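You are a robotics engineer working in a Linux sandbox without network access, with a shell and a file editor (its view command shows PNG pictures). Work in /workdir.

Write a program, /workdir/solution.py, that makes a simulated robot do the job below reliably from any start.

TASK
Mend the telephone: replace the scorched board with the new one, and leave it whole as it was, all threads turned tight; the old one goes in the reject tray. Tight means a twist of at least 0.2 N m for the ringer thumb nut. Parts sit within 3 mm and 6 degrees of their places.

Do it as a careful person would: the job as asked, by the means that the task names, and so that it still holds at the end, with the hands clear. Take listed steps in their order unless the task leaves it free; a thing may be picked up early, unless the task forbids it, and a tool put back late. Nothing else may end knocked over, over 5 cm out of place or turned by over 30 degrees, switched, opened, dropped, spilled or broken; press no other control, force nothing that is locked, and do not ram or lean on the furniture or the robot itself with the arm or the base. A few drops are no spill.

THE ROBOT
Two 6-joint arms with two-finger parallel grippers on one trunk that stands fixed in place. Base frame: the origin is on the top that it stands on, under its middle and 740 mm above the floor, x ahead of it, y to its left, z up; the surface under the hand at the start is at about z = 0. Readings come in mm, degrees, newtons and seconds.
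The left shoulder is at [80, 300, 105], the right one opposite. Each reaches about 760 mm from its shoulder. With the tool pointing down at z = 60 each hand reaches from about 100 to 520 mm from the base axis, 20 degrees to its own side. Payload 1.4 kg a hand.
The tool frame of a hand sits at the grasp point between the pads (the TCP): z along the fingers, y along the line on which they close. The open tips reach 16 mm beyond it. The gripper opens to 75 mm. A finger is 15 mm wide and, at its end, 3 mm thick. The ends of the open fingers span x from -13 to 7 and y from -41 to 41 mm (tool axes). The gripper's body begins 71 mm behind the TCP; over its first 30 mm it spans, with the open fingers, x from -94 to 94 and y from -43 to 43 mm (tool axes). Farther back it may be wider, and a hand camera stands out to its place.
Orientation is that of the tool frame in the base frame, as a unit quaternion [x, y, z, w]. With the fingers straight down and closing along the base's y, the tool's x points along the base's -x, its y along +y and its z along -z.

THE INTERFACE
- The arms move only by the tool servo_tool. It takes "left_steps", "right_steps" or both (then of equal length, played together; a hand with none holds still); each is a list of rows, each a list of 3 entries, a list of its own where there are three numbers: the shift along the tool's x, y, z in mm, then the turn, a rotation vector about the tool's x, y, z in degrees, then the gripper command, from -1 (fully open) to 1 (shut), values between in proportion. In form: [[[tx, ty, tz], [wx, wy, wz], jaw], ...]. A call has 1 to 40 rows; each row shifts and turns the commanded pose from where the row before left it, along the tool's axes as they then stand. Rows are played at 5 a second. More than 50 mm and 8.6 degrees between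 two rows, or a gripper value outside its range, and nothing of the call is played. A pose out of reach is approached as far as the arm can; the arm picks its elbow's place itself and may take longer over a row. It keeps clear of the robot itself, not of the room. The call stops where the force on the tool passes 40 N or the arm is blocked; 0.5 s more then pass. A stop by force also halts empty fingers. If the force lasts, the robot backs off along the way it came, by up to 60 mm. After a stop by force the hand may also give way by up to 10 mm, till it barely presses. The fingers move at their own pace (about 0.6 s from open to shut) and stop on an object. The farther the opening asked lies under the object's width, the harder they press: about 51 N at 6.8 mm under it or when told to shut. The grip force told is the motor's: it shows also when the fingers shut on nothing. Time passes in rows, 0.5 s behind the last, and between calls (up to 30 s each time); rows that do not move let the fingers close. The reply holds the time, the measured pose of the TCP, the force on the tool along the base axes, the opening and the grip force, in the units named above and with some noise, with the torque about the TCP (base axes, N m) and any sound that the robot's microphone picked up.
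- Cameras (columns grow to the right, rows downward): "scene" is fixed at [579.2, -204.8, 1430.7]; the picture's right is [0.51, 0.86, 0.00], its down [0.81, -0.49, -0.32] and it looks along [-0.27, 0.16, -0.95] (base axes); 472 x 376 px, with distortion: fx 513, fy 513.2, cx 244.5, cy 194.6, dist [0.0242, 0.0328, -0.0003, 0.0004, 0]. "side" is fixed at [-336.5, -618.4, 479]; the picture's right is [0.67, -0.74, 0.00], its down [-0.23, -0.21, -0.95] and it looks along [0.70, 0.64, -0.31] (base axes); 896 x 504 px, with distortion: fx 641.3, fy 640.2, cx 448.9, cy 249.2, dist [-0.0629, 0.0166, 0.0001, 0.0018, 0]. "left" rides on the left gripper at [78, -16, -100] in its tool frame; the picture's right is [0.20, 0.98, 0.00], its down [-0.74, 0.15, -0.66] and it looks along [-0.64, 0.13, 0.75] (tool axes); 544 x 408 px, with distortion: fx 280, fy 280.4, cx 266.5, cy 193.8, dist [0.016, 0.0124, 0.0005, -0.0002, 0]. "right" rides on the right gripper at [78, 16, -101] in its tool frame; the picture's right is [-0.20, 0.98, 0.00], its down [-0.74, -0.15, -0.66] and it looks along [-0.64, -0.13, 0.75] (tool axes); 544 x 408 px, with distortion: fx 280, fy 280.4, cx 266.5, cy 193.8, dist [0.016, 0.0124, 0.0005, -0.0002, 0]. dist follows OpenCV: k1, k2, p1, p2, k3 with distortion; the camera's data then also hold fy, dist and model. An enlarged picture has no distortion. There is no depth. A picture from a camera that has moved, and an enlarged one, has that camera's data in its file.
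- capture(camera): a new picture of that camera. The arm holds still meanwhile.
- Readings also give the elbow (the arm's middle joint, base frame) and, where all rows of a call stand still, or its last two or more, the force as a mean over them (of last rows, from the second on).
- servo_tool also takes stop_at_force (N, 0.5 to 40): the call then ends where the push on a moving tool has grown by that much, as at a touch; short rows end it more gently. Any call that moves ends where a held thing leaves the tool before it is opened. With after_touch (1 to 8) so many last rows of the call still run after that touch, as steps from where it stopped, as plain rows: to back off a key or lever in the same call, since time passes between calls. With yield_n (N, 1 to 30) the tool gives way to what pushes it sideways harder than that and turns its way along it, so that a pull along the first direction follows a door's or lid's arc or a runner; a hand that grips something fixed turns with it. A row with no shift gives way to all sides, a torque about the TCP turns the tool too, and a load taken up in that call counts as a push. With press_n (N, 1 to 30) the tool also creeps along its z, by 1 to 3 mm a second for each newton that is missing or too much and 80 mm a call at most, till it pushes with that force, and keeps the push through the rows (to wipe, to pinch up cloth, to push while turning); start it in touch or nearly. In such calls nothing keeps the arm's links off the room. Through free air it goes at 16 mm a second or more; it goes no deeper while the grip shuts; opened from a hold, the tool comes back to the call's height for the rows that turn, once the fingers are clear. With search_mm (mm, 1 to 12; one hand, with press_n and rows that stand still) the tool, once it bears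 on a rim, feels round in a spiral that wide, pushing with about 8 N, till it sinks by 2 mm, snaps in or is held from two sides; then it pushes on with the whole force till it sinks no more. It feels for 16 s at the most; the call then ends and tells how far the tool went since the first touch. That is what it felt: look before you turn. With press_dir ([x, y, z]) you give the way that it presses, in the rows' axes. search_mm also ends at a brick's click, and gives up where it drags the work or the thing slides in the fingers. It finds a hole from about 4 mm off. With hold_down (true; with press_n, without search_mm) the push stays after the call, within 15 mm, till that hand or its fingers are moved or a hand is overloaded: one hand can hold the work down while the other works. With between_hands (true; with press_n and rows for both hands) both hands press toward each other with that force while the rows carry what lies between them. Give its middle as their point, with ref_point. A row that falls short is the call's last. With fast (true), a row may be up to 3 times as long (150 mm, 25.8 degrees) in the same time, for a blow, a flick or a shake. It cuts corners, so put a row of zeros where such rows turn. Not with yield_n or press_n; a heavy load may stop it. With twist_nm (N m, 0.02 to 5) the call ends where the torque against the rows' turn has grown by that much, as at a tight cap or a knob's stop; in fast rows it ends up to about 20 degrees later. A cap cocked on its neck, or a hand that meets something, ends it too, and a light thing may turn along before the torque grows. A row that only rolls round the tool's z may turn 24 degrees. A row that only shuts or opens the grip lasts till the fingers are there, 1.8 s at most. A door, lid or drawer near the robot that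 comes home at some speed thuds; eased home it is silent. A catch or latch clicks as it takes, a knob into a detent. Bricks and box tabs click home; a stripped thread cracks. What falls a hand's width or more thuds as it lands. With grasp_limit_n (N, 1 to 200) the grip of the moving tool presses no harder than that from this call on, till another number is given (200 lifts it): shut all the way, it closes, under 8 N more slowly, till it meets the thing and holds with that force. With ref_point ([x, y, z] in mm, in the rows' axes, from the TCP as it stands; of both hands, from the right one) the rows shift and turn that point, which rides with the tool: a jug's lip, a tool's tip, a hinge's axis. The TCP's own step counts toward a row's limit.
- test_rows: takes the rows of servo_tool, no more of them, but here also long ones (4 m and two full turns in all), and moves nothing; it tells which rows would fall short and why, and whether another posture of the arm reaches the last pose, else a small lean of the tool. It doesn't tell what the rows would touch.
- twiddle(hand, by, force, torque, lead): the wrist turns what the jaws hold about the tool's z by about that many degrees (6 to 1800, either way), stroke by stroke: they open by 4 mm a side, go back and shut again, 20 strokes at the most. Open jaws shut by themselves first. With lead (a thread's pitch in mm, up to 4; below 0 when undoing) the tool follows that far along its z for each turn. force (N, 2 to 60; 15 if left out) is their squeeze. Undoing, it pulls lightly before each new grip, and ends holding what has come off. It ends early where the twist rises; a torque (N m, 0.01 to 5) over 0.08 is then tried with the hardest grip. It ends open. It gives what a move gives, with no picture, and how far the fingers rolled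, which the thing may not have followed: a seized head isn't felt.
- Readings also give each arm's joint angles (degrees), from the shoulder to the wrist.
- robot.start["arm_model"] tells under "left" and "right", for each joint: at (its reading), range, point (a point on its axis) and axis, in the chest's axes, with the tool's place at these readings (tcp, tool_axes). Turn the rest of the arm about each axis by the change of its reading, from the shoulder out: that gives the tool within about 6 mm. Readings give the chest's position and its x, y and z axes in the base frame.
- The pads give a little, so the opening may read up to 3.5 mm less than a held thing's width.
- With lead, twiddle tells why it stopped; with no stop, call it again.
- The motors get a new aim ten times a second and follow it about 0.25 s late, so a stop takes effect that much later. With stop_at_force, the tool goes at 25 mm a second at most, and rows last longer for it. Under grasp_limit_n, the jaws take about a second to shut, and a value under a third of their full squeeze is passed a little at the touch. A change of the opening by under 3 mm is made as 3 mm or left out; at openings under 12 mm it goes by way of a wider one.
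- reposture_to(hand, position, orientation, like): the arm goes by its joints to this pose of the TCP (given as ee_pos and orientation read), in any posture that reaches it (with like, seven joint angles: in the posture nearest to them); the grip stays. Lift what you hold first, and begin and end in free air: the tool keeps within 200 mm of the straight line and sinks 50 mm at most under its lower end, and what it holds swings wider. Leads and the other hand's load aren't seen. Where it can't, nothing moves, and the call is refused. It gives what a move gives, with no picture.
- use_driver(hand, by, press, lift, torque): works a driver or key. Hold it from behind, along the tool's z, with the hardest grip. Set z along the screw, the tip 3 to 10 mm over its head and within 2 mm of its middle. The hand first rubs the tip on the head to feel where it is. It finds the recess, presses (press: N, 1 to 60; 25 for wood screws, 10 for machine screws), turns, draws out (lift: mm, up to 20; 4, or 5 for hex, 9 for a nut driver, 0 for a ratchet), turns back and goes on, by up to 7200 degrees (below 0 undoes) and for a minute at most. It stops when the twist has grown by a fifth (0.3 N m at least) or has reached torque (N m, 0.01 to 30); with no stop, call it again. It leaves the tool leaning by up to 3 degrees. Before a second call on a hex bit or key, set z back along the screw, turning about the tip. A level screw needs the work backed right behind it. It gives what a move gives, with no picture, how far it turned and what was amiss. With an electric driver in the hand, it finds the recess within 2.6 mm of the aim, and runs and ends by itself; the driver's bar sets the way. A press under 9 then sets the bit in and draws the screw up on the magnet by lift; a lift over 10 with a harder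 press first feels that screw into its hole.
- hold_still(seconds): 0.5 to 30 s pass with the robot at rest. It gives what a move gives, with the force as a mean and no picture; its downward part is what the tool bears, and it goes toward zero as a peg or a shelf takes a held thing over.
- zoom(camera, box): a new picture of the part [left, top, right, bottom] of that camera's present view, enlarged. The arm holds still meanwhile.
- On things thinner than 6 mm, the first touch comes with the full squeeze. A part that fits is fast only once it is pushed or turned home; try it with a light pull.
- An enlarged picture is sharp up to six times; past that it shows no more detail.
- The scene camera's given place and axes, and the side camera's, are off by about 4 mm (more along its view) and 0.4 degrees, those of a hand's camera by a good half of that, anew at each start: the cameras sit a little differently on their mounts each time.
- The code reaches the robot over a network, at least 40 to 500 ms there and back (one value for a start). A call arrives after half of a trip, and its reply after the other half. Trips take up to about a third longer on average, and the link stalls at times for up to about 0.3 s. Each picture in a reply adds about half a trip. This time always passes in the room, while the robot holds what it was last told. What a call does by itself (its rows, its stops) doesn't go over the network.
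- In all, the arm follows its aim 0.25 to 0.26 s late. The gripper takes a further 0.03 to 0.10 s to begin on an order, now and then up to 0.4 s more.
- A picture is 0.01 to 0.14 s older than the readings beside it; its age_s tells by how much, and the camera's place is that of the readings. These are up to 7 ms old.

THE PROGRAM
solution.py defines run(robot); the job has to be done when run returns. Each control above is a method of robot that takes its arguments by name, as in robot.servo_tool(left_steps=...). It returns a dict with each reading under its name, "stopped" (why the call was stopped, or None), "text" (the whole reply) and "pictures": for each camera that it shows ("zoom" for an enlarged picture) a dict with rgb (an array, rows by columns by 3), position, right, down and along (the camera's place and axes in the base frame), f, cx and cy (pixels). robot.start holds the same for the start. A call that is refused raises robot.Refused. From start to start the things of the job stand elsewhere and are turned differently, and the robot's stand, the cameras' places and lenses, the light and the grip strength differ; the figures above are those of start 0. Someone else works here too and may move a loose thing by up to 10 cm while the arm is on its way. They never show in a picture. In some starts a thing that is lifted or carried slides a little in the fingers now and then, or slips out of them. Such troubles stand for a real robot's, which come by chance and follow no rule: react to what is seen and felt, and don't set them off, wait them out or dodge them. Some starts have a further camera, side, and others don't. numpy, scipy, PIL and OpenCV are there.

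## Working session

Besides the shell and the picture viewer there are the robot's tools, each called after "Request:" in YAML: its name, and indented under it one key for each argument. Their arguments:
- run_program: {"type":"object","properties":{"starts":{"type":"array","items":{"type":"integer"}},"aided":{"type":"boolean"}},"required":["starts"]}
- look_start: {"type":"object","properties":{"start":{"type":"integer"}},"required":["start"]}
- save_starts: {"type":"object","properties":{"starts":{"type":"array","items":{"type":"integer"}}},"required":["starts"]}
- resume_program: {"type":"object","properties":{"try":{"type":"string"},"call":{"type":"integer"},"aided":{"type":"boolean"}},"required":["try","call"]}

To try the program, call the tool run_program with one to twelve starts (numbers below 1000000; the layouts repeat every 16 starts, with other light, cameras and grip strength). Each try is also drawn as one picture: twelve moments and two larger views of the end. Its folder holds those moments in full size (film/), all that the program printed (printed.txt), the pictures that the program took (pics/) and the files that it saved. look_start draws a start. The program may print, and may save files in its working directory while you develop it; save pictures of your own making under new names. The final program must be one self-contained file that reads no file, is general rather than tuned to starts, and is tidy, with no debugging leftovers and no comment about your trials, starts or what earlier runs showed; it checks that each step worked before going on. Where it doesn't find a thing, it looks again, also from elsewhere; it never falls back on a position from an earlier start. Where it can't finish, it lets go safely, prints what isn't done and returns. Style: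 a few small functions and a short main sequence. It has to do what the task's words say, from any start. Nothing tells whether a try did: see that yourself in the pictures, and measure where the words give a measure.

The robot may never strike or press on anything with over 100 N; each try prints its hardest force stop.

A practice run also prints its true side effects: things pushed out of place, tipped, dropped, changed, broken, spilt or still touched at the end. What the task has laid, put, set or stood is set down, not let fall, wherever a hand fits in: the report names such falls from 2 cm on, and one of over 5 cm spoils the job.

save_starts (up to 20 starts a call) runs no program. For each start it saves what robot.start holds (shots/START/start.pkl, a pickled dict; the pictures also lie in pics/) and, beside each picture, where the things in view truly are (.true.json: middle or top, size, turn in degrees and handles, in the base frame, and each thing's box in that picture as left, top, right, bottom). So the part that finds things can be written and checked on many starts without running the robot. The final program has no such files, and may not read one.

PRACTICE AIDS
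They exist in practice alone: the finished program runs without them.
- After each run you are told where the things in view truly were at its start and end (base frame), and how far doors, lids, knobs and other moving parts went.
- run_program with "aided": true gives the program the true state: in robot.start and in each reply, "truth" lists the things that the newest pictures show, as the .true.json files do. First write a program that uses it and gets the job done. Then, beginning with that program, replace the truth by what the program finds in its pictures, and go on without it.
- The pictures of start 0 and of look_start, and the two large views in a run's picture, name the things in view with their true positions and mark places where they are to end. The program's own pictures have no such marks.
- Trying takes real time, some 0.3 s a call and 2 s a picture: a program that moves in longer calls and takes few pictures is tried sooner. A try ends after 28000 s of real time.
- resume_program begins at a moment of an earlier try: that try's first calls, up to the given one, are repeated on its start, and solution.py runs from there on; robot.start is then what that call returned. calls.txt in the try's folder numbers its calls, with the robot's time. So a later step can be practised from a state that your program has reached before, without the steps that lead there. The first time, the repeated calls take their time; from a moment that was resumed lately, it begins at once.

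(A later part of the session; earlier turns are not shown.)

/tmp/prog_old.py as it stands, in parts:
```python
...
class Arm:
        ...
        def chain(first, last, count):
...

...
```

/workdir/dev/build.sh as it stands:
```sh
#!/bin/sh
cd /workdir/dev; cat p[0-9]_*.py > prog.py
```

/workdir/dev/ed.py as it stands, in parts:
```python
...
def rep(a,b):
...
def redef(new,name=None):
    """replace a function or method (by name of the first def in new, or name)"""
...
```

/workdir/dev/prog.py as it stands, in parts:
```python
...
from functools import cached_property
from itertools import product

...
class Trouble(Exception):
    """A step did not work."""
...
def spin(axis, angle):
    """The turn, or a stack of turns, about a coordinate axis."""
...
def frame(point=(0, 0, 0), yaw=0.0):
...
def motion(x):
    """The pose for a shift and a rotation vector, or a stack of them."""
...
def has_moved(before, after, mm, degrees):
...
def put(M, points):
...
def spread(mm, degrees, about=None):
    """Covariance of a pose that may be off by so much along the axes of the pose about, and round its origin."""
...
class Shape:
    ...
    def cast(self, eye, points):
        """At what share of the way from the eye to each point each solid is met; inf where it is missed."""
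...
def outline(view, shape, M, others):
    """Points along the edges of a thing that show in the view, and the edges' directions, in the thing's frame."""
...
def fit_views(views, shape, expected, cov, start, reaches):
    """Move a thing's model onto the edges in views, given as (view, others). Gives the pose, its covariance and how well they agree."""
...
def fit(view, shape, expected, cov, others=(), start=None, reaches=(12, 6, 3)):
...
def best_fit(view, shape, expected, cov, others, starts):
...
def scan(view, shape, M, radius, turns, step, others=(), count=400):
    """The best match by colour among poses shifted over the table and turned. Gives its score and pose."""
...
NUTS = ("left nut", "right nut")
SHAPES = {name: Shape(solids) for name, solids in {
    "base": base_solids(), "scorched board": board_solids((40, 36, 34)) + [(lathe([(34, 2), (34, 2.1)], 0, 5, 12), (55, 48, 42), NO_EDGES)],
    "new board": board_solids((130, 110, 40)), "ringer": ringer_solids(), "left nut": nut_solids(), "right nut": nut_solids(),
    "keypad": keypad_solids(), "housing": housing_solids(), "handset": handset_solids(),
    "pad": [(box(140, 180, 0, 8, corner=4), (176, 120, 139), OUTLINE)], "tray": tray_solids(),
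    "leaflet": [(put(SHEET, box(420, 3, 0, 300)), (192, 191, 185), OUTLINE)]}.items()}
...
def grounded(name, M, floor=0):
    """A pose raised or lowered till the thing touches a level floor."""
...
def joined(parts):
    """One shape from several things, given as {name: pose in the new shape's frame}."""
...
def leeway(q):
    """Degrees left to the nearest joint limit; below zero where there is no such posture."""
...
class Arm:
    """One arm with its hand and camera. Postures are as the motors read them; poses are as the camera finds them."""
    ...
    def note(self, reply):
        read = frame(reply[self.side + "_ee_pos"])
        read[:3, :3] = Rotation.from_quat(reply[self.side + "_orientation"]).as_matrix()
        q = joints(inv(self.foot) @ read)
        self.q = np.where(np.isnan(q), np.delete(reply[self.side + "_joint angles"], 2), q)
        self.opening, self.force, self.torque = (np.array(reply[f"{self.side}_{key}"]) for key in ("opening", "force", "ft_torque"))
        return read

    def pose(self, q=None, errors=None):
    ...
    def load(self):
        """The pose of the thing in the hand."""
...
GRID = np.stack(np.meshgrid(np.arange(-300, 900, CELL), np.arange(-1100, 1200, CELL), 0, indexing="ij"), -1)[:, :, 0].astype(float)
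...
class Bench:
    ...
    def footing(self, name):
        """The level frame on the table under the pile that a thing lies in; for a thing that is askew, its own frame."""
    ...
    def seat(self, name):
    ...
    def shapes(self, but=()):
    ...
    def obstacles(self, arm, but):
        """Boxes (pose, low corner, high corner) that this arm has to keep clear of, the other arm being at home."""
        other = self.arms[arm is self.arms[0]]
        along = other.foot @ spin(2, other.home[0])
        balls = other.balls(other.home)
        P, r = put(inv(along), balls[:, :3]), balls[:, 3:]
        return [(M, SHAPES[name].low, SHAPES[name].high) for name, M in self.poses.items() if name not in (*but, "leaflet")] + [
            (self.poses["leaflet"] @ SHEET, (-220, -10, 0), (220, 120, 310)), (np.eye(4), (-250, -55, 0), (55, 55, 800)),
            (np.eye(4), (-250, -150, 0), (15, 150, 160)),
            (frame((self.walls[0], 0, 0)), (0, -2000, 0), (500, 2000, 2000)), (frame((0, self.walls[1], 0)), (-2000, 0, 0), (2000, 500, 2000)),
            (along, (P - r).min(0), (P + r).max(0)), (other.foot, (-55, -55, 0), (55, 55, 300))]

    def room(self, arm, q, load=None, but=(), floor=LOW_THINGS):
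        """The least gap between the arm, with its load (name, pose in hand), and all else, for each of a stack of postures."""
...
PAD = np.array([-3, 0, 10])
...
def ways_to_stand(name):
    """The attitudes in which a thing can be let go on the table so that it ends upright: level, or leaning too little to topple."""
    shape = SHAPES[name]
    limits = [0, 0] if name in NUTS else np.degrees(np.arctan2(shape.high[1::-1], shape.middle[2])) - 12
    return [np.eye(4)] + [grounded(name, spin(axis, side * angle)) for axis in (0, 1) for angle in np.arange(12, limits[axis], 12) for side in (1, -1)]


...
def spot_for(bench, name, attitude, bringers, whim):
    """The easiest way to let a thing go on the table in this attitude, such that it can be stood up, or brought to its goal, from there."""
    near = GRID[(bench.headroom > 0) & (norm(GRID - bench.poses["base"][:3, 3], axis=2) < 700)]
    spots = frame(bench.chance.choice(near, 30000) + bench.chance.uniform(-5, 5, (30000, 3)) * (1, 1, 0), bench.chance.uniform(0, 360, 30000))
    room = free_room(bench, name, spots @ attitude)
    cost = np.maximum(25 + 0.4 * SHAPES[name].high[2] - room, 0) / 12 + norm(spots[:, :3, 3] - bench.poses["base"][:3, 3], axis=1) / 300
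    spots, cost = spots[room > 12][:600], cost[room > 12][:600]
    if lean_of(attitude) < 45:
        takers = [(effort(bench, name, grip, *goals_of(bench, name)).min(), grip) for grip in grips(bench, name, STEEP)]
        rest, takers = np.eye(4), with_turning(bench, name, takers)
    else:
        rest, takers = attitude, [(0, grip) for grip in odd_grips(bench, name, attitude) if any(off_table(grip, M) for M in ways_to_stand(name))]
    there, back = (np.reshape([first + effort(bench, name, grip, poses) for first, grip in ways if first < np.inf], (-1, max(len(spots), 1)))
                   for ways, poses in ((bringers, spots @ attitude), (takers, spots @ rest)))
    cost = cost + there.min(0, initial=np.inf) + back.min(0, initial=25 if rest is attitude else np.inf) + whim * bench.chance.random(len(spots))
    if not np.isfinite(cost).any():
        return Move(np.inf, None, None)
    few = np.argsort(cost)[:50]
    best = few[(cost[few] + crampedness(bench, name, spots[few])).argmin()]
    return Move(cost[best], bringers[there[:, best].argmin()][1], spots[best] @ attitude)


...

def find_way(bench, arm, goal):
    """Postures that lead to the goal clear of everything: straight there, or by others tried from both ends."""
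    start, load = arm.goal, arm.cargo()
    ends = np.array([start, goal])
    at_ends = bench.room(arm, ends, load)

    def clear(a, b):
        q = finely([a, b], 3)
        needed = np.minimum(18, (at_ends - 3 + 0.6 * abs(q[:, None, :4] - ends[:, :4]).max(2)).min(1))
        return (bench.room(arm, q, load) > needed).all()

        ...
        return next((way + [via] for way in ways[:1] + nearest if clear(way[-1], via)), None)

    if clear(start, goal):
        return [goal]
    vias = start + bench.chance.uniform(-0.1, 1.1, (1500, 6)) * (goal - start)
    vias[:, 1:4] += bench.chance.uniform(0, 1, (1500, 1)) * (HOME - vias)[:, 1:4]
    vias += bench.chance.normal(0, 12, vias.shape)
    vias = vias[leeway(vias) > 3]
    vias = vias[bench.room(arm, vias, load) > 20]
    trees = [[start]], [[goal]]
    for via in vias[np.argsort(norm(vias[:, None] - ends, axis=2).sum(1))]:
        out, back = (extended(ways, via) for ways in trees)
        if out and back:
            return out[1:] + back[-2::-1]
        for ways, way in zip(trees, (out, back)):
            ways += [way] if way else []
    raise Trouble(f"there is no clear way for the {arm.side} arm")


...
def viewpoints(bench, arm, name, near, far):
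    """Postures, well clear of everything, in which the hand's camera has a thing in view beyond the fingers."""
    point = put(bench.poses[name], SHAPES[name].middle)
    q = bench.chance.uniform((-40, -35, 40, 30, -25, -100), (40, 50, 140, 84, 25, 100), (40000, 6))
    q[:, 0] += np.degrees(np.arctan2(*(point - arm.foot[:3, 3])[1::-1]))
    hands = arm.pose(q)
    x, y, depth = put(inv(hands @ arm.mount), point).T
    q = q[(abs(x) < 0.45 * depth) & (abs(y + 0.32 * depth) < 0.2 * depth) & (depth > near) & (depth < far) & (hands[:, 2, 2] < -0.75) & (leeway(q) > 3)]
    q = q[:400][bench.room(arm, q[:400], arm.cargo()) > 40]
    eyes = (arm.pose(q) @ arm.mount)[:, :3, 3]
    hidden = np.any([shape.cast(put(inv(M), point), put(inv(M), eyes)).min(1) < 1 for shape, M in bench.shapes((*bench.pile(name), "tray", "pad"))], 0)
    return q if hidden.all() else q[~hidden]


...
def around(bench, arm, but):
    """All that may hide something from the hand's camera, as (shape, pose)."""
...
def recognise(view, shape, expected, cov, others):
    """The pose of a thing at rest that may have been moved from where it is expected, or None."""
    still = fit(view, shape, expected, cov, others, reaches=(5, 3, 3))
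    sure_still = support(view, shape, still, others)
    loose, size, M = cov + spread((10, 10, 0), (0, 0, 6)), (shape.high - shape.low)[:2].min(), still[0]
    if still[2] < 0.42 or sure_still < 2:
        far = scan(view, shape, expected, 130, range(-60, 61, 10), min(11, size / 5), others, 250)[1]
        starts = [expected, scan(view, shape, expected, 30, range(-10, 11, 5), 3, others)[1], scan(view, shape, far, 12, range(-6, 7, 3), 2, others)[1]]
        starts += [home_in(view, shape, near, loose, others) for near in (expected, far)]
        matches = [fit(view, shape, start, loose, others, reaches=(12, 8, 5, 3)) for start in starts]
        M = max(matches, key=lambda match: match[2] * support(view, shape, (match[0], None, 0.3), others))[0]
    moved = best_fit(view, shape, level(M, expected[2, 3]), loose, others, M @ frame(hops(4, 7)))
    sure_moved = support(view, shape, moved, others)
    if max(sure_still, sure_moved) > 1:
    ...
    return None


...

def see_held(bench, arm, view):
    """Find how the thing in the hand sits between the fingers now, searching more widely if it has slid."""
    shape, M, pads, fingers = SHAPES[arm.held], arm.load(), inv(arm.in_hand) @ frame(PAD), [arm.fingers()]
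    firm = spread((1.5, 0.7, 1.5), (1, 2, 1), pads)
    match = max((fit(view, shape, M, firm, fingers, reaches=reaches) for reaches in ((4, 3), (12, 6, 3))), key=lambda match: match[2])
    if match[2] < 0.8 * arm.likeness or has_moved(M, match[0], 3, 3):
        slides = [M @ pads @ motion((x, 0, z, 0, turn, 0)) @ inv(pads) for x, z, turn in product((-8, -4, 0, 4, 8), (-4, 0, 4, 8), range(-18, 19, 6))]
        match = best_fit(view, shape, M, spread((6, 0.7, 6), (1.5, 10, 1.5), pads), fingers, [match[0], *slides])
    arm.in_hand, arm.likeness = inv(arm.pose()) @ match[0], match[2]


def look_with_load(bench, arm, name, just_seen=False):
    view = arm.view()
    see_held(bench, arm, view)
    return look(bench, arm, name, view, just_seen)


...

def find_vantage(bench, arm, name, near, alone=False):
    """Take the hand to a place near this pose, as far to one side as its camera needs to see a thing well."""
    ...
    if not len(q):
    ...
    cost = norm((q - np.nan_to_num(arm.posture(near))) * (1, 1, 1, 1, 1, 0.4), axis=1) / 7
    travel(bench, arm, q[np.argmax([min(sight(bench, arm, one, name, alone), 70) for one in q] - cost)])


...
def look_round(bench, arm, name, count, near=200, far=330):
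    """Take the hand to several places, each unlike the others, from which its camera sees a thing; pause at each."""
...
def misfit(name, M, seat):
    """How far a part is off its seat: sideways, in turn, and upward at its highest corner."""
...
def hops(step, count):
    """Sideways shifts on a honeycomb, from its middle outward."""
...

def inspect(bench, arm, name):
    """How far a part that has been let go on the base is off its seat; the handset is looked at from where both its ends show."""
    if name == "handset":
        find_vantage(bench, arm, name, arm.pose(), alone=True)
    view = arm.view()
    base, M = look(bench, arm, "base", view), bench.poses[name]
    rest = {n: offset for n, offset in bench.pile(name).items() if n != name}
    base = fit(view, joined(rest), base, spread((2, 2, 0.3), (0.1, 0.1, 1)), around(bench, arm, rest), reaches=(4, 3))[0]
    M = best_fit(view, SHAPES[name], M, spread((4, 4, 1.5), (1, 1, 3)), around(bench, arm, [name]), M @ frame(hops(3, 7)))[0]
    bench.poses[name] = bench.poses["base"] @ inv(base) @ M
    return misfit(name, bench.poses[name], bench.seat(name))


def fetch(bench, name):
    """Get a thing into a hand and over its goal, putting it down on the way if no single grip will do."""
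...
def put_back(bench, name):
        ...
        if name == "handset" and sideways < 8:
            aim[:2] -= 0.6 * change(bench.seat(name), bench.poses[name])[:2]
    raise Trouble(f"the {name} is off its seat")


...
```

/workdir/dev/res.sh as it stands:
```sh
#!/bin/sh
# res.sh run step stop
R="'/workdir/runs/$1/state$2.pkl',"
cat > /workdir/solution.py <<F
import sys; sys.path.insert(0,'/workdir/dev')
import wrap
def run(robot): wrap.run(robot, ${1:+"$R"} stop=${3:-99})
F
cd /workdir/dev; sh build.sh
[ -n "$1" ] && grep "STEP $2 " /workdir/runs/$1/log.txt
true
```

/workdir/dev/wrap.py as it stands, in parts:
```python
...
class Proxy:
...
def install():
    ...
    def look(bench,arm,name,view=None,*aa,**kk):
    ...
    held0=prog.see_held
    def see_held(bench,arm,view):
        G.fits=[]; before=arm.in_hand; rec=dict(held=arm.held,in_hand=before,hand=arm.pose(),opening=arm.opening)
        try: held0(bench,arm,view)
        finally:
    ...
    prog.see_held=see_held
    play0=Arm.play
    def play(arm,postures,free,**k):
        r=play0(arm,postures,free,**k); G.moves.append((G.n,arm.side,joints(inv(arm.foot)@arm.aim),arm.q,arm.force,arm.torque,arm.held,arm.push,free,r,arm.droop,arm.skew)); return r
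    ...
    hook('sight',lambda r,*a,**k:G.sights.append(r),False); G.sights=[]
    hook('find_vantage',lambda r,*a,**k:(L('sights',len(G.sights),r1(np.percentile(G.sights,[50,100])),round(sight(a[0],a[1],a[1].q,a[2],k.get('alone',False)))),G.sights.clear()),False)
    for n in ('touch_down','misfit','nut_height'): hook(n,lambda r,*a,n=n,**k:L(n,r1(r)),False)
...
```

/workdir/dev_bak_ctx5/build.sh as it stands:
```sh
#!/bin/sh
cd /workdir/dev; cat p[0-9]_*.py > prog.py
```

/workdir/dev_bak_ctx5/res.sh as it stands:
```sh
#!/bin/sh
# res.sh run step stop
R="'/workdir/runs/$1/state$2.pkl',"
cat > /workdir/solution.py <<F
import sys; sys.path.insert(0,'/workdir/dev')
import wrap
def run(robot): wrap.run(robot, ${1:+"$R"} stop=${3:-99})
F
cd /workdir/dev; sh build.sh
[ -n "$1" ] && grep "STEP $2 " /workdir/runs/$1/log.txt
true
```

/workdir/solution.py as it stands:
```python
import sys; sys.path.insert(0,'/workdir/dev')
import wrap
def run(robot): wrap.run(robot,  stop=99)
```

```bash
cd /workdir/dev; cat > e1.py <<'E'
from ed import *
redef('''
def inspect(bench, arm, name):
    """How far a part that has been let go on the base is off its seat. The handset, with no pins to guide it, is looked at from all round."""
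    rest, views = {n: offset for n, offset in bench.pile(name).items() if n != name}, []
    for view in chain([arm.view()], look_round(bench, arm, name, 3 if name == "handset" else 0)):
        base = look(bench, arm, "base", view)
        base = fit(view, joined(rest), base, spread((2, 2, 0.3), (0.1, 0.1, 1)), around(bench, arm, rest), reaches=(4, 3))[0]
        view.pose = inv(base) @ view.pose
        views.append((view, [(shape, inv(base) @ M) for shape, M in around(bench, arm, [name])]))
    M, play = bench.pile(name)[name], spread((4, 4, 1.5), (1, 1, 3))
    matches = [fit_views(views, SHAPES[name], M, play, start, (5, 3, 3)) for start in M @ frame(hops(3, 7))]
    bench.poses[name] = bench.poses["base"] @ max(matches, key=lambda match: match[2])[0]
    return misfit(name, bench.poses[name], bench.seat(name))
''')
rep("from itertools import product","from itertools import chain, product")
redef('''
def see_held(bench, arm, view):
    """Find how the thing in the hand sits between the fingers now, searching more widely if it has slid.

    The camera looks along the handset, so it can't tell a slide of that the long way.
    """
    shape, M, pads, fingers = SHAPES[arm.held], arm.load(), inv(arm.in_hand) @ frame(PAD), [arm.fingers()]
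    along = 0.1 if arm.held == "handset" else 1
    firm = spread((1.5 * along, 0.7, 1.5), (1, 2, 1), pads)
    match = max((fit(view, shape, M, firm, fingers, reaches=reaches) for reaches in ((4, 3), (12, 6, 3))), key=lambda match: match[2])
    if match[2] < 0.8 * arm.likeness or has_moved(M, match[0], 3, 3):
        slides = motion([(x * along, 0, z, 0, turn, 0) for x, z, turn in product((-8, -4, 0, 4, 8), (-4, 0, 4, 8), range(-18, 19, 6))])
        loose = spread((6 * along, 0.7, 6), (1.5, 10, 1.5), pads)
        match = best_fit(view, shape, M, loose, fingers, [match[0], *M @ pads @ slides @ inv(pads)])
    arm.in_hand, arm.likeness = inv(arm.pose()) @ match[0], match[2]
''')
rep("aim[:2] -= 0.6 * change","aim[:2] -= 0.5 * change")
redef('''
def sight(bench, arm, q, name):
    """How many points of the edges of a thing's pile the camera would see in this posture, along x or y, whichever are fewer."""
    then, view, pile = copy(arm), copy(arm.last_view), bench.pile(name)
    then.q, view.pose = q, arm.pose(q) @ arm.mount
    return abs(outline(view, joined(pile), bench.footing(name), around(bench, then, pile))[1][:, :2]).sum(0).min()
''')
rep("def find_vantage(bench, arm, name, near, alone=False):","def find_vantage(bench, arm, name, near):")
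rep("sight(bench, arm, one, name, alone)","sight(bench, arm, one, name)")
rep("needed = np.minimum(18, (at_ends","needed = np.minimum(25, (at_ends")
rep("vias = vias[bench.room(arm, vias, load) > 20]","vias = vias[bench.room(arm, vias, load) > 28]")
rep("(-220, -10, 0), (220, 120, 310)","(-222, -15, 0), (222, 120, 310)")
rep('''    spots, cost = spots[room > 12][:600], cost[room > 12][:600]
''','''    cost += np.maximum(GRID[bench.headroom > 0][:, 0].min() + 150 - spots[:, 0, 3], 0) / 40
    spots, cost = spots[room > 12][:600], cost[room > 12][:600]
''')
E
python e1.py; sed -i "s/round(sight(a\[0\],a\[1\],a\[1\].q,a\[2\],k.get('alone',False)))/round(sight(a[0],a[1],a[1].q,a[2]))/" wrap.py; sh build.sh; cat tp.sh; cat tp.py; time sh tp.sh
```

```text
export OMP_NUM_THREADS=1 OPENBLAS_NUM_THREADS=1
(python3 tp.py 0 1 2 3 4 5 6 7 > /tmp/o1 2>&1 & python3 tp.py 8 9 10 11 12 13 14 15 > /tmp/o2 2>&1; wait); cat /tmp/o1 /tmp/o2; python3 mont.py 2 0.7 /tmp/p0.png /tmp/p8.png
import sys,os; sys.path.insert(0,'/workdir/dev')
from dv import *
from ts import Fake
def follow(a,path,*x,**k): a.q=a.goal=np.array(path[-1],float)
prog.Arm.follow=follow
def bench_of(i):
    f=f'/workdir/dev/bench{i}.pkl'
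    if os.path.exists(f): return pickle.load(open(f,'rb'))
    r=Fake(i); b=Bench(r); prog.HOME,keep=FOLDED,prog.HOME; r.d['scene']=[r.d['scene'][k] for k in (0,2,1)]
    survey(b); prog.HOME=keep; b.robot=None
    for a in b.arms: a.home=a.q=a.goal=HOME+(a.home[0],0,0,0,0,0); a.robot=None
    pickle.dump(b,open(f,'wb')); return b
def pic(b):
    im=((b.headroom>0)[...,None]*np.array([90,110,140])).astype(np.uint8).repeat(3,0).repeat(3,1)
    px=lambda P:((P[:,1::-1]-GRID[0,0,1::-1])*.3+1).astype(np.int32)
    for n,M in b.poses.items():
        S=SHAPES[n]; c=(S.low+S.high)/2; cv2.polylines(im,[px(put(M,rect(*(S.high-S.low)[:2],0,*c[:2])))],True,(255,255,255) if n in b.seated else (255,255,0))
    return np.ascontiguousarray(im[::-1,::-1][40:330])
def dry(i,seed=0):
    b=bench_of(i); b.chance=np.random.default_rng(seed); t=time.time(); txt=[]; im=None
    def do(name,c,g,goal):
        if g is None: raise Trouble('no grip for '+name)
        a=g.arm; a.jaws=g.wide; travel(b,a,a.posture(hover(a,name,b.poses[name],g.hand))); e=a.q[2]
        del b.poses[name]; b.seated.discard(name); a.held,a.in_hand,a.grip,a.jaws=name,inv(g.hand),g,g.width
        travel(b,a,a.posture(hover(a,name,goal,g.hand))); a.held=None; b.poses[name]=goal; txt.append(f'{name[:2]} {a.side[0]}{g.tilt}:{c:.0f}'+(f'e{min(e,a.q[2]):.0f}' if min(e,a.q[2])<36 else ''))
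    try:
        for step,name in STEPS:
            if step is bring_near:
                plan_places(b,name)
                if name in b.places: txt.append('RELAY'); do(name,*way_aside(b,name))
            elif step is put_aside: do(name,*way_aside(b,name))
            else:
                if needs_regrip(b,name): txt.append('RELAY'); do(name,*way_aside(b,name))
                if step is reject: im=pic(b)
                do(name,*choose_grip(b,name,*goals_of(b,name)))
                if step is not reject: b.seated.add(name)
    except Trouble as e: txt.append(f'!!!! {name} {e}')
    print(i,round(time.time()-t),' '.join(txt),flush=True); return pic(b) if im is None else im
if __name__=='__main__':
  mont([dry(int(i),int(os.environ.get('SEED',0))) for i in sys.argv[1:]],2,out=f'/tmp/p{sys.argv[1]}.png')
0 20 ha r24:4 ho l18:3 ke r6:2 le l6:7 ri r12:7 ri r6:2 sc r6:2 ne l0:2 ri r6:2 le l6:7 ri r6:7 ke r6:2 ho l18:3 ha r24:4
1 21 RELAY ne l0:1 ha r12:6 ho r6:4 ke r-6:3 le r6:7 ri r6:7 ri r12:2 sc r0:1 ne r0:2 ri r12:2 le r6:7 ri r6:7 ke r-6:2 ho r6:4 ha r12:6
2 16 ha l18:3 !!!! housing there is no clear way for the left arm
3 21 ha l18:3 ho r30:5 ke r0:2 le l12:7 ri r12:8 ri r12:3 sc r6:2 ne l0:2 ri r12:3 le l12:7 ri r12:8 ke r0:2 ho r30:5 ha l18:2
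4 18 ha l6:5 ho l12:4 ke l0:1 le l12:7 ri l6:7 ri l0:2 sc l0:2 ne l12:2 ri l0:2 le l12:7 ri l6:7 ke l0:1 ho l12:4 ha l6:5
5 14 RELAY ne l42:8 ha l6:5 ho l24:6 ke l0:1 le l12:7 ri l12:8 ri l12:3 sc l0:2 ne l0:2 ri l12:3 le l12:7 ri l12:8 ke l0:1 ho l24:6 ha l6:5
6 20 RELAY ne l0:1 ha l30:5 ho r12:4 ke r6:2 le r6:7 ri r6:7 ri r6:2 sc r0:2 ne r0:2 ri r6:2 le r6:7 ri r6:7 ke r6:2 ho r12:4 ha l30:5
7 19 ha l0:5 ho l18:4 ke l0:1 le l12:7 ri l6:7 ri l12:3 sc l0:1 ne l18:3 ri l12:3 le l12:7 ri l6:7 ke l0:1 ho l18:4 ha l0:4
8 18 ha l12:2 ho l12:3 ke r6:2 le l12:7 ri l6:7 ri l0:3 sc r12:2 ne l0:1 ri l0:2 le l6:10 ri l6:7 ke r6:2 ho l12:3 ha l12:2
9 16 ha l12:4 ho l24:5 ke r6:2 le l12:7 ri l12:8 ri l0:3 sc r12:2 ne l0:1 ri l0:2 le l12:7 ri l12:8 ke r6:2 ho l24:4 ha l12:4
10 19 ha l30:5e35 ho r18:4 ke r0:1 le r6:7 ri r6:7 ri r12:3 sc r0:2 ne l18:3 ri r12:3 le r6:7 ri r6:7 ke r0:1 ho r18:4 ha l30:5e35
11 18 ha l18:4 ho l18:2 ke l6:1 le l6:9 ri l6:7 ri l0:3 RELAY sc l0:2 sc r0:2 ne l6:2 ri l0:2 le l12:7 ri l6:7 ke l6:1 ho l18:2 ha l18:4
12 17 ha r0:4 ho r6:3 ke r-6:2 le r12:7 ri r6:7 ri r6:2 sc r0:1 ne r24:4 ri r6:2 le r12:7 ri r6:7 ke r-6:2 ho r6:3 ha r0:4
13 18 ha r18:3 ho r18:3 ke l6:2 le r18:12 ri r6:7 ri r6:2 sc r0:2 ne l6:2 ri r6:2 le r18:12 ri r6:7 ke l6:2 ho r18:3 ha r18:3
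14 19 ha r18:3 ho r24:4 ke r0:2 le r12:10 ri r6:7 ri r0:2 sc r0:2 ne l12:2 ri r0:2 le r12:10 ri r6:7 ke r0:2 ho r24:4 ha r18:3
15 18 ha l18:2 ho l18:3 ke l-12:2 le l12:7 ri r6:7 ri r6:2 sc r6:2 ne l0:2 ri r6:2 le l12:7 ri r6:7 ke l-12:2 ho l18:3 ha l18:2
real	2m31.687s
user	4m52.071s
sys	0m1.349s
```

```bash
cd /workdir/dev; cat > e1.py <<'E'
from ed import *
rep('''def find_way(bench, arm, goal):
    """Postures that lead to the goal clear of everything: straight there, or by others tried from both ends."""''','''def find_way(bench, arm, goal, margin=25):
    """Postures that lead to the goal clear of everything: straight there, or by others tried from both ends, or with a smaller margin."""''')
rep("needed = np.minimum(25, (at_ends","needed = np.minimum(margin, (at_ends")
rep("vias = vias[bench.room(arm, vias, load) > 28]","vias = vias[bench.room(arm, vias, load) > margin + 3]")
rep('''    raise Trouble(f"there is no clear way for the {arm.side} arm")''','''    if margin < 15:
        raise Trouble(f"there is no clear way for the {arm.side} arm")
    return find_way(bench, arm, goal, margin - 6)''')
E
python e1.py; sh build.sh; python tp.py 2; SEED=1 python tp.py 2; cd ..; cat runs/041_start36/log.txt | grep -n "PRINT" | head -4; ls runs/041_start36/stateT*; cat runs/041_start47/log.txt | grep -n "PRINT" | head -4; ls runs/041_start47/stateT*
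```

```text
2 22 ha l18:3 ho l18:3 ke r6:2 le l12:6 ri l6:7 ri l0:2 sc r12:2 ne l0:1 ri l0:2 le l12:6 ri l6:7 ke r6:2 ho l18:3 ha l18:3
2 20 ha l18:4 ho l18:5 ke l0:1 le l12:7 ri l6:7 ri l0:1 sc r12:2 ne l0:2 ri l0:1 le l12:7 ri l6:7 ke l0:1 ho l18:5 ha l18:4
723: 798  1716  PRINT keypad: the keypad has been moved
727: 801  1723  PRINT keypad: there is no room on the table
731: 803  1727  PRINT keypad: there is no room on the table
735: 805  1731  PRINT keypad: there is no room on the table
runs/041_start36/stateT798.pkl
runs/041_start36/stateT801.pkl
runs/041_start36/stateT803.pkl
runs/041_start36/stateT805.pkl
runs/041_start36/stateT807.pkl
759: 814  1625  PRINT housing: the housing has been moved
763: 817  1631  PRINT housing: there is no room on the table
767: 819  1634  PRINT housing: there is no room on the table
771: 821  1637  PRINT housing: there is no room on the table
runs/041_start47/stateT814.pkl
runs/041_start47/stateT817.pkl
runs/041_start47/stateT819.pkl
runs/041_start47/stateT821.pkl
runs/041_start47/stateT824.pkl
```

```bash
cd /workdir; sh dev/res.sh 041_start36 T798; cat solution.py
```

```text
import sys; sys.path.insert(0,'/workdir/dev')
import wrap
def run(robot): wrap.run(robot, '/workdir/runs/041_start36/stateT798.pkl', stop=99)
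```

Request:
resume_program:
  try: "041_start36"
  call: 798
  aided: true

```text
start 36: the program ran to its end; ended at 1973 s after 156 calls; force stops 0; side effects: none; picture: runs/042_start36/film.png
truly, at the start (base frame, mm): telephone base middle [290.0, 490.0, 16.0], turned -34.0 degrees; new board middle [198.0, 726.0, 20.0], turned -74.0 degrees; telephone keypad middle [262.0, 449.0, 41.0], turned -34.0 degrees; telephone handset middle [320.0, 533.0, 95.0], turned -34.0 degrees; telephone housing middle [290.0, 490.0, 62.0], turned -34.0 degrees; reject tray top [345.0, 50.0, 4.0], turned -90.0 degrees; cover thumb nut middle [421.0, -340.0, 8.0], turned 90.0 degrees; cover thumb nut middle [359.0, -340.0, 8.0], turned 90.0 degrees; antistatic pad middle [198.0, 725.0, 4.0], turned -77.0 degrees; tray thumb nut middle [485.0, -340.0, 8.0], turned 90.0 degrees; closure cover middle [365.0, -205.0, 22.0], turned 0.0 degrees; cover thumb nut middle [297.0, -340.0, 8.0], turned 90.0 degrees; cover thumb nut middle [235.0, -340.0, 8.0], turned 90.0 degrees; leaflet middle [629.0, -540.0, 133.0], turned -90.0 degrees; reject tray middle [345.0, 50.0, 16.0], turned -90.0 degrees
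truly, at the end (base frame, mm): telephone base middle [289.0, 489.0, 16.0], turned -34.0 degrees; new board middle [292.0, 493.0, 30.0], turned -34.0 degrees; telephone keypad middle [260.0, 447.0, 41.0], turned -34.0 degrees; telephone handset middle [319.0, 531.0, 95.0], turned -35.0 degrees; telephone housing middle [289.0, 489.0, 62.0], turned -34.0 degrees; scorched board middle [346.0, 50.0, 16.0], turned -90.0 degrees; reject tray top [345.0, 50.0, 4.0], turned -90.0 degrees; cover thumb nut middle [235.0, -340.0, 8.0], turned 90.0 degrees; cover thumb nut middle [297.0, -340.0, 8.0], turned 90.0 degrees; cover thumb nut middle [359.0, -340.0, 8.0], turned 90.0 degrees; closure cover middle [365.0, -205.0, 22.0], turned 0.0 degrees; cover thumb nut middle [421.0, -340.0, 8.0], turned 90.0 degrees; tray thumb nut middle [485.0, -340.0, 8.0], turned 90.0 degrees; antistatic pad middle [198.0, 726.0, 4.0], turned -77.0 degrees; reject tray middle [345.0, 50.0, 16.0], turned -90.0 degrees
```

```bash
cd /workdir; cat runs/042_start36/printed.txt; grep -v "settle\|jaws" runs/042_start36/log.txt | cut -c1-170 | (head -22; echo ...; tail -16); sh dev/res.sh 041_start47 T814
```

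```text
 798     0  back_off
 800  1721  back_off
 801  1722  ==== STEP 12 put_back keypad real 3 cpu 1
 801  1722  reach_for keypad left tilt-18
 801  1722   train keypad
 802  1727   sights 103 [98.0, 161.4] 160
 803  1727   look keypad [0.76] [10.2, 10.2] moved [-1.1, -0.7, 0.2, -0.0, 0.0, -0.1] arm [-0.2, 0.2, 0.4] T[10.0, -8.6, 0.2, -0.7] 0
 805  1729   look keypad [0.74] [10.3, 10.3] moved [-0.1, 0.2, 0.2, -0.0, 0.0, -0.1] arm [-0.1, 0.1, 0.3] T[9.8, -8.4, 0.2, -0.7] 0
 807  1732   look keypad [0.73] [11.0, 11.0] moved [0.0, 0.0, 0.1, -0.0, 0.0, -0.0] arm [-0.1, 0.1, 0.1] T[9.8, -8.4, 0.1, -0.7] 0
 810  1737  look keypad [0.67] [10.7, 10.7] moved [0.0, -0.3, -0.0, 0.0, 0.1, 0.0] arm [-0.1, -0.1, -0.1] T[9.9, -8.6, -0.0, -0.7] 0
 810  1737  lift
 813  1743   held keypad [0.68, 0.68] slid [0.0, -0.0, -0.0, 0.6, -0.0, 0.4] o 55.4 T[9.8, -7.0, 0.1, -0.8] 0
 813  1743  lower_onto_base
 813  1743   approach
 815  1758    sights 82 [117.1, 242.0] 183
 816  1758    held keypad [0.64, 143] slid [-1.5, -0.1, -6.1, -0.5, -0.4, -0.3] o 55.4 T[-0.1, -11.2, 6.0, 0.1] 5
 816  1758    look base [0.54] [8.1, 8.2] moved [-1.0, -3.5, 0.1, -0.0, 0.0, -0.1] arm [-0.1, -0.0, 0.1] T[-0.1, -12.2, 0.1, -0.7] 0
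 816  1758    carry
 818  1765   line_up
 819  1765    held keypad [0.63, 0.63] slid [-0.1, 0.0, 0.1, -0.6, 0.0, -0.4] o 55.4 T[1.3, -12.4, 3.2, -1.0] 1
 819  1765    look base [0.51] [] moved [1.1, -0.3, 0.3, 0.0, -0.1, -0.2] arm [-0.0, 0.1, 0.1] T[0.9, -12.5, 0.3, -0.9] 0
 823  1768    held keypad [0.63, 0.63] slid [-0.1, 0.0, 0.1, -0.1, 0.1, -0.1] o 55.4 T[0.0, -12.9, 1.7, -1.0] 1
...
```

Request:
resume_program:
  try: "041_start47"
  call: 814
  aided: true

```text
start 47: the program ran to its end; ended at 1768 s after 92 calls; force stops 0; side effects: none; picture: runs/043_start47/film.png
truly, at the start (base frame, mm): telephone base middle [187.0, 91.0, 16.0], turned -98.0 degrees; new board middle [219.0, 440.0, 20.0], turned -95.0 degrees; telephone keypad middle [137.0, 97.0, 41.0], turned -98.0 degrees; telephone handset middle [239.0, 84.0, 95.0], turned -98.0 degrees; telephone housing middle [187.0, 91.0, 62.0], turned -98.0 degrees; reject tray top [345.0, -150.0, 4.0], turned -90.0 degrees; leaflet middle [554.0, 292.0, 133.0], turned -104.0 degrees; closure cover middle [365.0, -405.0, 22.0], turned 0.0 degrees; reject tray middle [345.0, -150.0, 16.0], turned -90.0 degrees; antistatic pad middle [219.0, 439.0, 4.0], turned -98.0 degrees; cover thumb nut middle [421.0, -540.0, 8.0], turned 90.0 degrees; cover thumb nut middle [359.0, -540.0, 8.0], turned 90.0 degrees; tray thumb nut middle [485.0, -540.0, 8.0], turned 90.0 degrees; cover thumb nut middle [297.0, -540.0, 8.0], turned 90.0 degrees; cover thumb nut middle [235.0, -540.0, 8.0], turned 90.0 degrees
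truly, at the end (base frame, mm): telephone base middle [186.0, 93.0, 16.0], turned -97.0 degrees; new board middle [192.0, 92.0, 30.0], turned -97.0 degrees; telephone keypad middle [136.0, 99.0, 41.0], turned -97.0 degrees; telephone handset middle [238.0, 86.0, 95.0], turned -97.0 degrees; telephone housing middle [186.0, 93.0, 62.0], turned -97.0 degrees; scorched board middle [348.0, -152.0, 16.0], turned -90.0 degrees; reject tray top [345.0, -150.0, 4.0], turned -90.0 degrees; antistatic pad middle [219.0, 439.0, 4.0], turned -98.0 degrees; closure cover middle [365.0, -405.0, 22.0], turned 0.0 degrees; reject tray middle [345.0, -150.0, 16.0], turned -90.0 degrees; cover thumb nut middle [235.0, -540.0, 8.0], turned 90.0 degrees; cover thumb nut middle [297.0, -540.0, 8.0], turned 90.0 degrees; cover thumb nut middle [359.0, -540.0, 8.0], turned 90.0 degrees; leaflet middle [554.0, 292.0, 133.0], turned -104.0 degrees; cover thumb nut middle [421.0, -540.0, 8.0], turned 90.0 degrees; tray thumb nut middle [485.0, -540.0, 8.0], turned 90.0 degrees
```

```bash
cd /workdir; for r in 042_start36 043_start47; do cat runs/$r/printed.txt; grep -v "settle\|jaws" runs/$r/log.txt | cut -c1-170 | tail -14; done
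```

```text
 940  1943   held handset [0.52, 0.52] slid [0.0, -0.1, -0.0, 0.0, -0.1, 0.1] o 33.6 T[-1.3, -9.9, 2.5, 0.2] 2
 940  1943   look base [0.54] [] moved [0.5, 0.1, -0.1, 0.1, -0.1, 0.0] arm [0.1, -0.1, -0.0] T[-0.3, -9.9, -0.1, -0.7] 0
 942  1946  withdraw handset
 944  1951  inspect handset
 945  1951   look base [0.48] [7.3, 7.4] moved [0.7, -0.5, 0.0, -0.1, -0.1, -0.3] arm [0.0, 0.0, -0.0] T[0.4, -10.4, 0.0, -1.1] 0
 947  1954   look base [0.53] [8.1, 8.5] moved [-2.0, 1.0, -0.4, 0.0, 0.2, 0.2] arm [-0.3, -0.2, -0.0] T[-1.6, -9.4, -0.4, -0.9] 0
 949  1959   look base [0.4] [4.3, 4.4] moved [1.6, -0.9, -0.1, 0.0, -0.1, -0.1] arm [-0.0, 0.1, -0.0] T[0.0, -10.3, -0.1, -1.0] 0
 951  1965   look base [0.43] [4.9, 5.0] moved [0.1, 0.7, -0.2, 0.1, -0.1, 0.1] arm [-0.0, -0.1, -0.1] T[0.1, -9.6, -0.2, -0.9] 0
 951  1965   misfit [0.4, 0.4, 0.4]
 951  1965  leave
 951  1965   back_off
 953  1972   back_off
 954  1973  DONE
 954  1973  real 261 cpu 25 MB 140
 892  1741   held handset [0.45, 0.42] slid [-0.0, 0.0, 0.0, 0.1, 0.0, -0.0] o 33.5 T[3.1, -2.0, 1.4, 0.5] 1
 892  1741   look base [0.54] [] moved [0.1, 0.0, 0.2, -0.0, 0.0, 0.1] arm [-0.0, -0.1, 0.1] T[4.6, -2.1, 0.2, 0.8] 0
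 894  1744  withdraw handset
 896  1748  inspect handset
 897  1748   look base [0.52] [6.1, 6.1] moved [0.2, -0.5, 0.0, 0.0, -0.0, -0.1] arm [0.0, 0.0, 0.0] T[4.8, -2.6, 0.0, 0.7] 0
 899  1750   look base [0.5] [5.1, 5.3] moved [-0.8, 1.3, -0.3, 0.1, 0.0, 0.2] arm [-0.0, -0.1, -0.0] T[4.0, -1.3, -0.3, 0.9] 0
 901  1755   look base [0.43] [4.8, 4.7] moved [0.6, -0.7, -0.2, 0.0, 0.1, -0.2] arm [-0.2, -0.2, -0.1] T[4.6, -2.0, -0.2, 0.7] 0
 903  1760   look base [0.49] [6.6, 6.5] moved [0.7, -0.0, 0.2, -0.1, -0.1, 0.1] arm [-0.1, -0.1, -0.0] T[5.3, -2.1, 0.2, 0.8] 0
 903  1760   misfit [1.5, 0.6, 0.5]
 903  1760  leave
 903  1760   back_off
 905  1766   back_off
 906  1767  DONE
 906  1767  real 149 cpu 17 MB 145
```

```bash
cd /workdir/dev; sh build.sh; python -m pyflakes prog.py 2>&1 | head; awk 'length>150' prog.py | wc -l; awk 'length>150{print FNR": "length}' prog.py | head -20
python - <<'E'
import ast,re
s=open('prog.py').read(); t=ast.parse(s)
names=[n.name for n in ast.walk(t) if isinstance(n,(ast.FunctionDef,ast.ClassDef))]+[x.id for n in t.body if isinstance(n,ast.Assign) for y in n.targets for x in ast.walk(y) if isinstance(x,ast.Name)]
print([n for n in names if len(re.findall(r'\b'+n+r'\b',s))<2])
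attrs=set(re.findall(r'self\.(\w+)',s)); print([a for a in attrs if len(re.findall(r'\.'+a+r'\b',s))<2])
for f in ast.walk(t):
    if isinstance(f,ast.FunctionDef):
        st={x.id for x in ast.walk(f) if isinstance(x,ast.Name) and isinstance(x.ctx,ast.Store)}|{a.arg for a in f.args.args}; ld={x.id for x in ast.walk(f) if isinstance(x,ast.Name) and isinstance(x.ctx,ast.Load)}
        if st-ld-{'_','self'}: print(f.name,st-ld)
E
grep -n -B2 -A1 "^# ------" prog.py | grep -v "^--$" | cut -c1-60 | head -60
```

```text
python3.13: No module named pyflakes
4
1105: 151
1263: 152
1266: 151
1285: 152
[]
['force', 'torque', 'obstacles']
see_held {'bench'}
29-
30-
31:# -------------------------------------------------------
32-
114-
115-
116:# ------------------------------------------------------
117-
405-    colour = scan(view, shape, M, 0, [0], 2, others)[0]
406-    return (edges > 0.22) * (edges - 0.1) * len(outline(
407:# ------------------------------------------------------
408-# Each has its origin in the middle of its underside. Th
529-
530-
531:# ------------------------------------------------------
532-# Joints: azimuth, shoulder, elbow, wrist pitch, wrist s
753-
754-
755:# ------------------------------------------------------
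756-
924-
925-
926:# ------------------------------------------------------
927-
1268-
1269-
1270:# -----------------------------------------------------
1271-
1489-
1490-
1491:# -----------------------------------------------------
1492-
1596-
1597-
1598:# -----------------------------------------------------
1599-
1714-
1715-
1716:# -----------------------------------------------------
1717-
1826-
1827-
1828:# -----------------------------------------------------
1829-
```

```bash
cd /workdir/dev; cat > e1.py <<'E'
from ed import *
import re,glob
rep('''        self.opening, self.force, self.torque = (np.array(reply[f"{self.side}_{key}"]) for key in ("opening", "force", "ft_torque"))
''','''        self.opening = reply[self.side + "_opening"]
''')
s=open('p6_skills.py').read().replace('see_held(bench, arm, ','see_held(arm, '); open('p6_skills.py','w').write(s)
s=open('p1_vision.py').read().rstrip('\n')+'\n\n\n'; open('p1_vision.py','w').write(s)
rep('''    """The attitudes in which a thing can be let go on the table so that it ends upright: level, or leaning too little to topple."""
    shape = SHAPES[name]
    limits = [0, 0] if name in NUTS else np.degrees(np.arctan2(shape.high[1::-1], shape.middle[2])) - 12
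    return [np.eye(4)] + [grounded(name, spin(axis, side * angle)) for axis in (0, 1) for angle in np.arange(12, limits[axis], 12) for side in (1, -1)]''',
'''    """The attitudes in which a thing can be let go on the table so that it ends upright: level, or leaning too little to topple."""
    shape = SHAPES[name]
    limits = [0, 0] if name in NUTS else np.degrees(np.arctan2(shape.high[1::-1], shape.middle[2])) - 12
    leans = [spin(axis, side * angle) for axis in (0, 1) for angle in np.arange(12, limits[axis], 12) for side in (1, -1)]
    return [np.eye(4)] + [grounded(name, M) for M in leans]''')
rep('''    q = q[(abs(x) < 0.45 * depth) & (abs(y + 0.32 * depth) < 0.2 * depth) & (depth > near) & (depth < far) & (hands[:, 2, 2] < -0.75) & (leeway(q) > 3)]
''','''    framed = (abs(x) < 0.45 * depth) & (abs(y + 0.32 * depth) < 0.2 * depth) & (depth > near) & (depth < far)
    q = q[framed & (hands[:, 2, 2] < -0.75) & (leeway(q) > 3)]
''')
rep('''    eyes = (arm.pose(q) @ arm.mount)[:, :3, 3]
    hidden = np.any([shape.cast(put(inv(M), point), put(inv(M), eyes)).min(1) < 1 for shape, M in bench.shapes((*bench.pile(name), "tray", "pad"))], 0)
''','''    eyes, others = (arm.pose(q) @ arm.mount)[:, :3, 3], bench.shapes((*bench.pile(name), "tray", "pad"))
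    hidden = np.any([shape.cast(put(inv(M), point), put(inv(M), eyes)).min(1) < 1 for shape, M in others], 0)
''')
rep('''        starts = [expected, scan(view, shape, expected, 30, range(-10, 11, 5), 3, others)[1], scan(view, shape, far, 12, range(-6, 7, 3), 2, others)[1]]
''','''        close = scan(view, shape, expected, 30, range(-10, 11, 5), 3, others)[1]
        starts = [expected, close, scan(view, shape, far, 12, range(-6, 7, 3), 2, others)[1]]
''')
s=open('wrap.py').read()
s=s.replace('def see_held(bench,arm,view):','def see_held(arm,view):').replace('held0(bench,arm,view)','held0(arm,view)')
s=s.replace("    play0=Arm.play\n","    note0=Arm.note\n    def note(arm,reply):\n        arm.force,arm.torque=(np.array(reply[f'{arm.side}_{k}']) for k in ('force','ft_torque')); return note0(arm,reply)\n    Arm.note=note\n    play0=Arm.play\n")
open('wrap.py','w').write(s)
E
python e1.py; sh build.sh; awk 'length>150' prog.py; python tp.py 3; cp prog.py ../solution.py; cp prog.py ../v1_solution.py; grep -n "open(\|pickle\|truth\|start " ../solution.py | head
```

```text
3 20 ha l18:3 ho r30:5 ke r0:2 le l12:7 ri r12:8 ri r12:3 sc r6:2 ne l0:2 ri r12:3 le l12:7 ri r12:8 ke r0:2 ho r30:5 ha l18:2
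291:    return fit_views([(view, others)], shape, expected, cov, expected if start is None else start, reaches)
295:    return max((fit(view, shape, expected, cov, others, start, (5, 3, 3)) for start in starts), key=lambda match: match[2])
678:        start = self.pose(self.goal)
680:        self.follow(self.posture(np.array([start @ motion(way * t) for t in np.linspace(0, 1, 9)[1:]])), pace, free)
1229:    vias = start + bench.chance.uniform(-0.1, 1.1, (1500, 6)) * (goal - start)
1292:        matches = [fit(view, shape, start, loose, others, reaches=(12, 8, 5, 3)) for start in starts]
1664:    matches = [fit_views(views, SHAPES[name], M, play, start, (5, 3, 3)) for start in M @ frame(hops(3, 7))]
```

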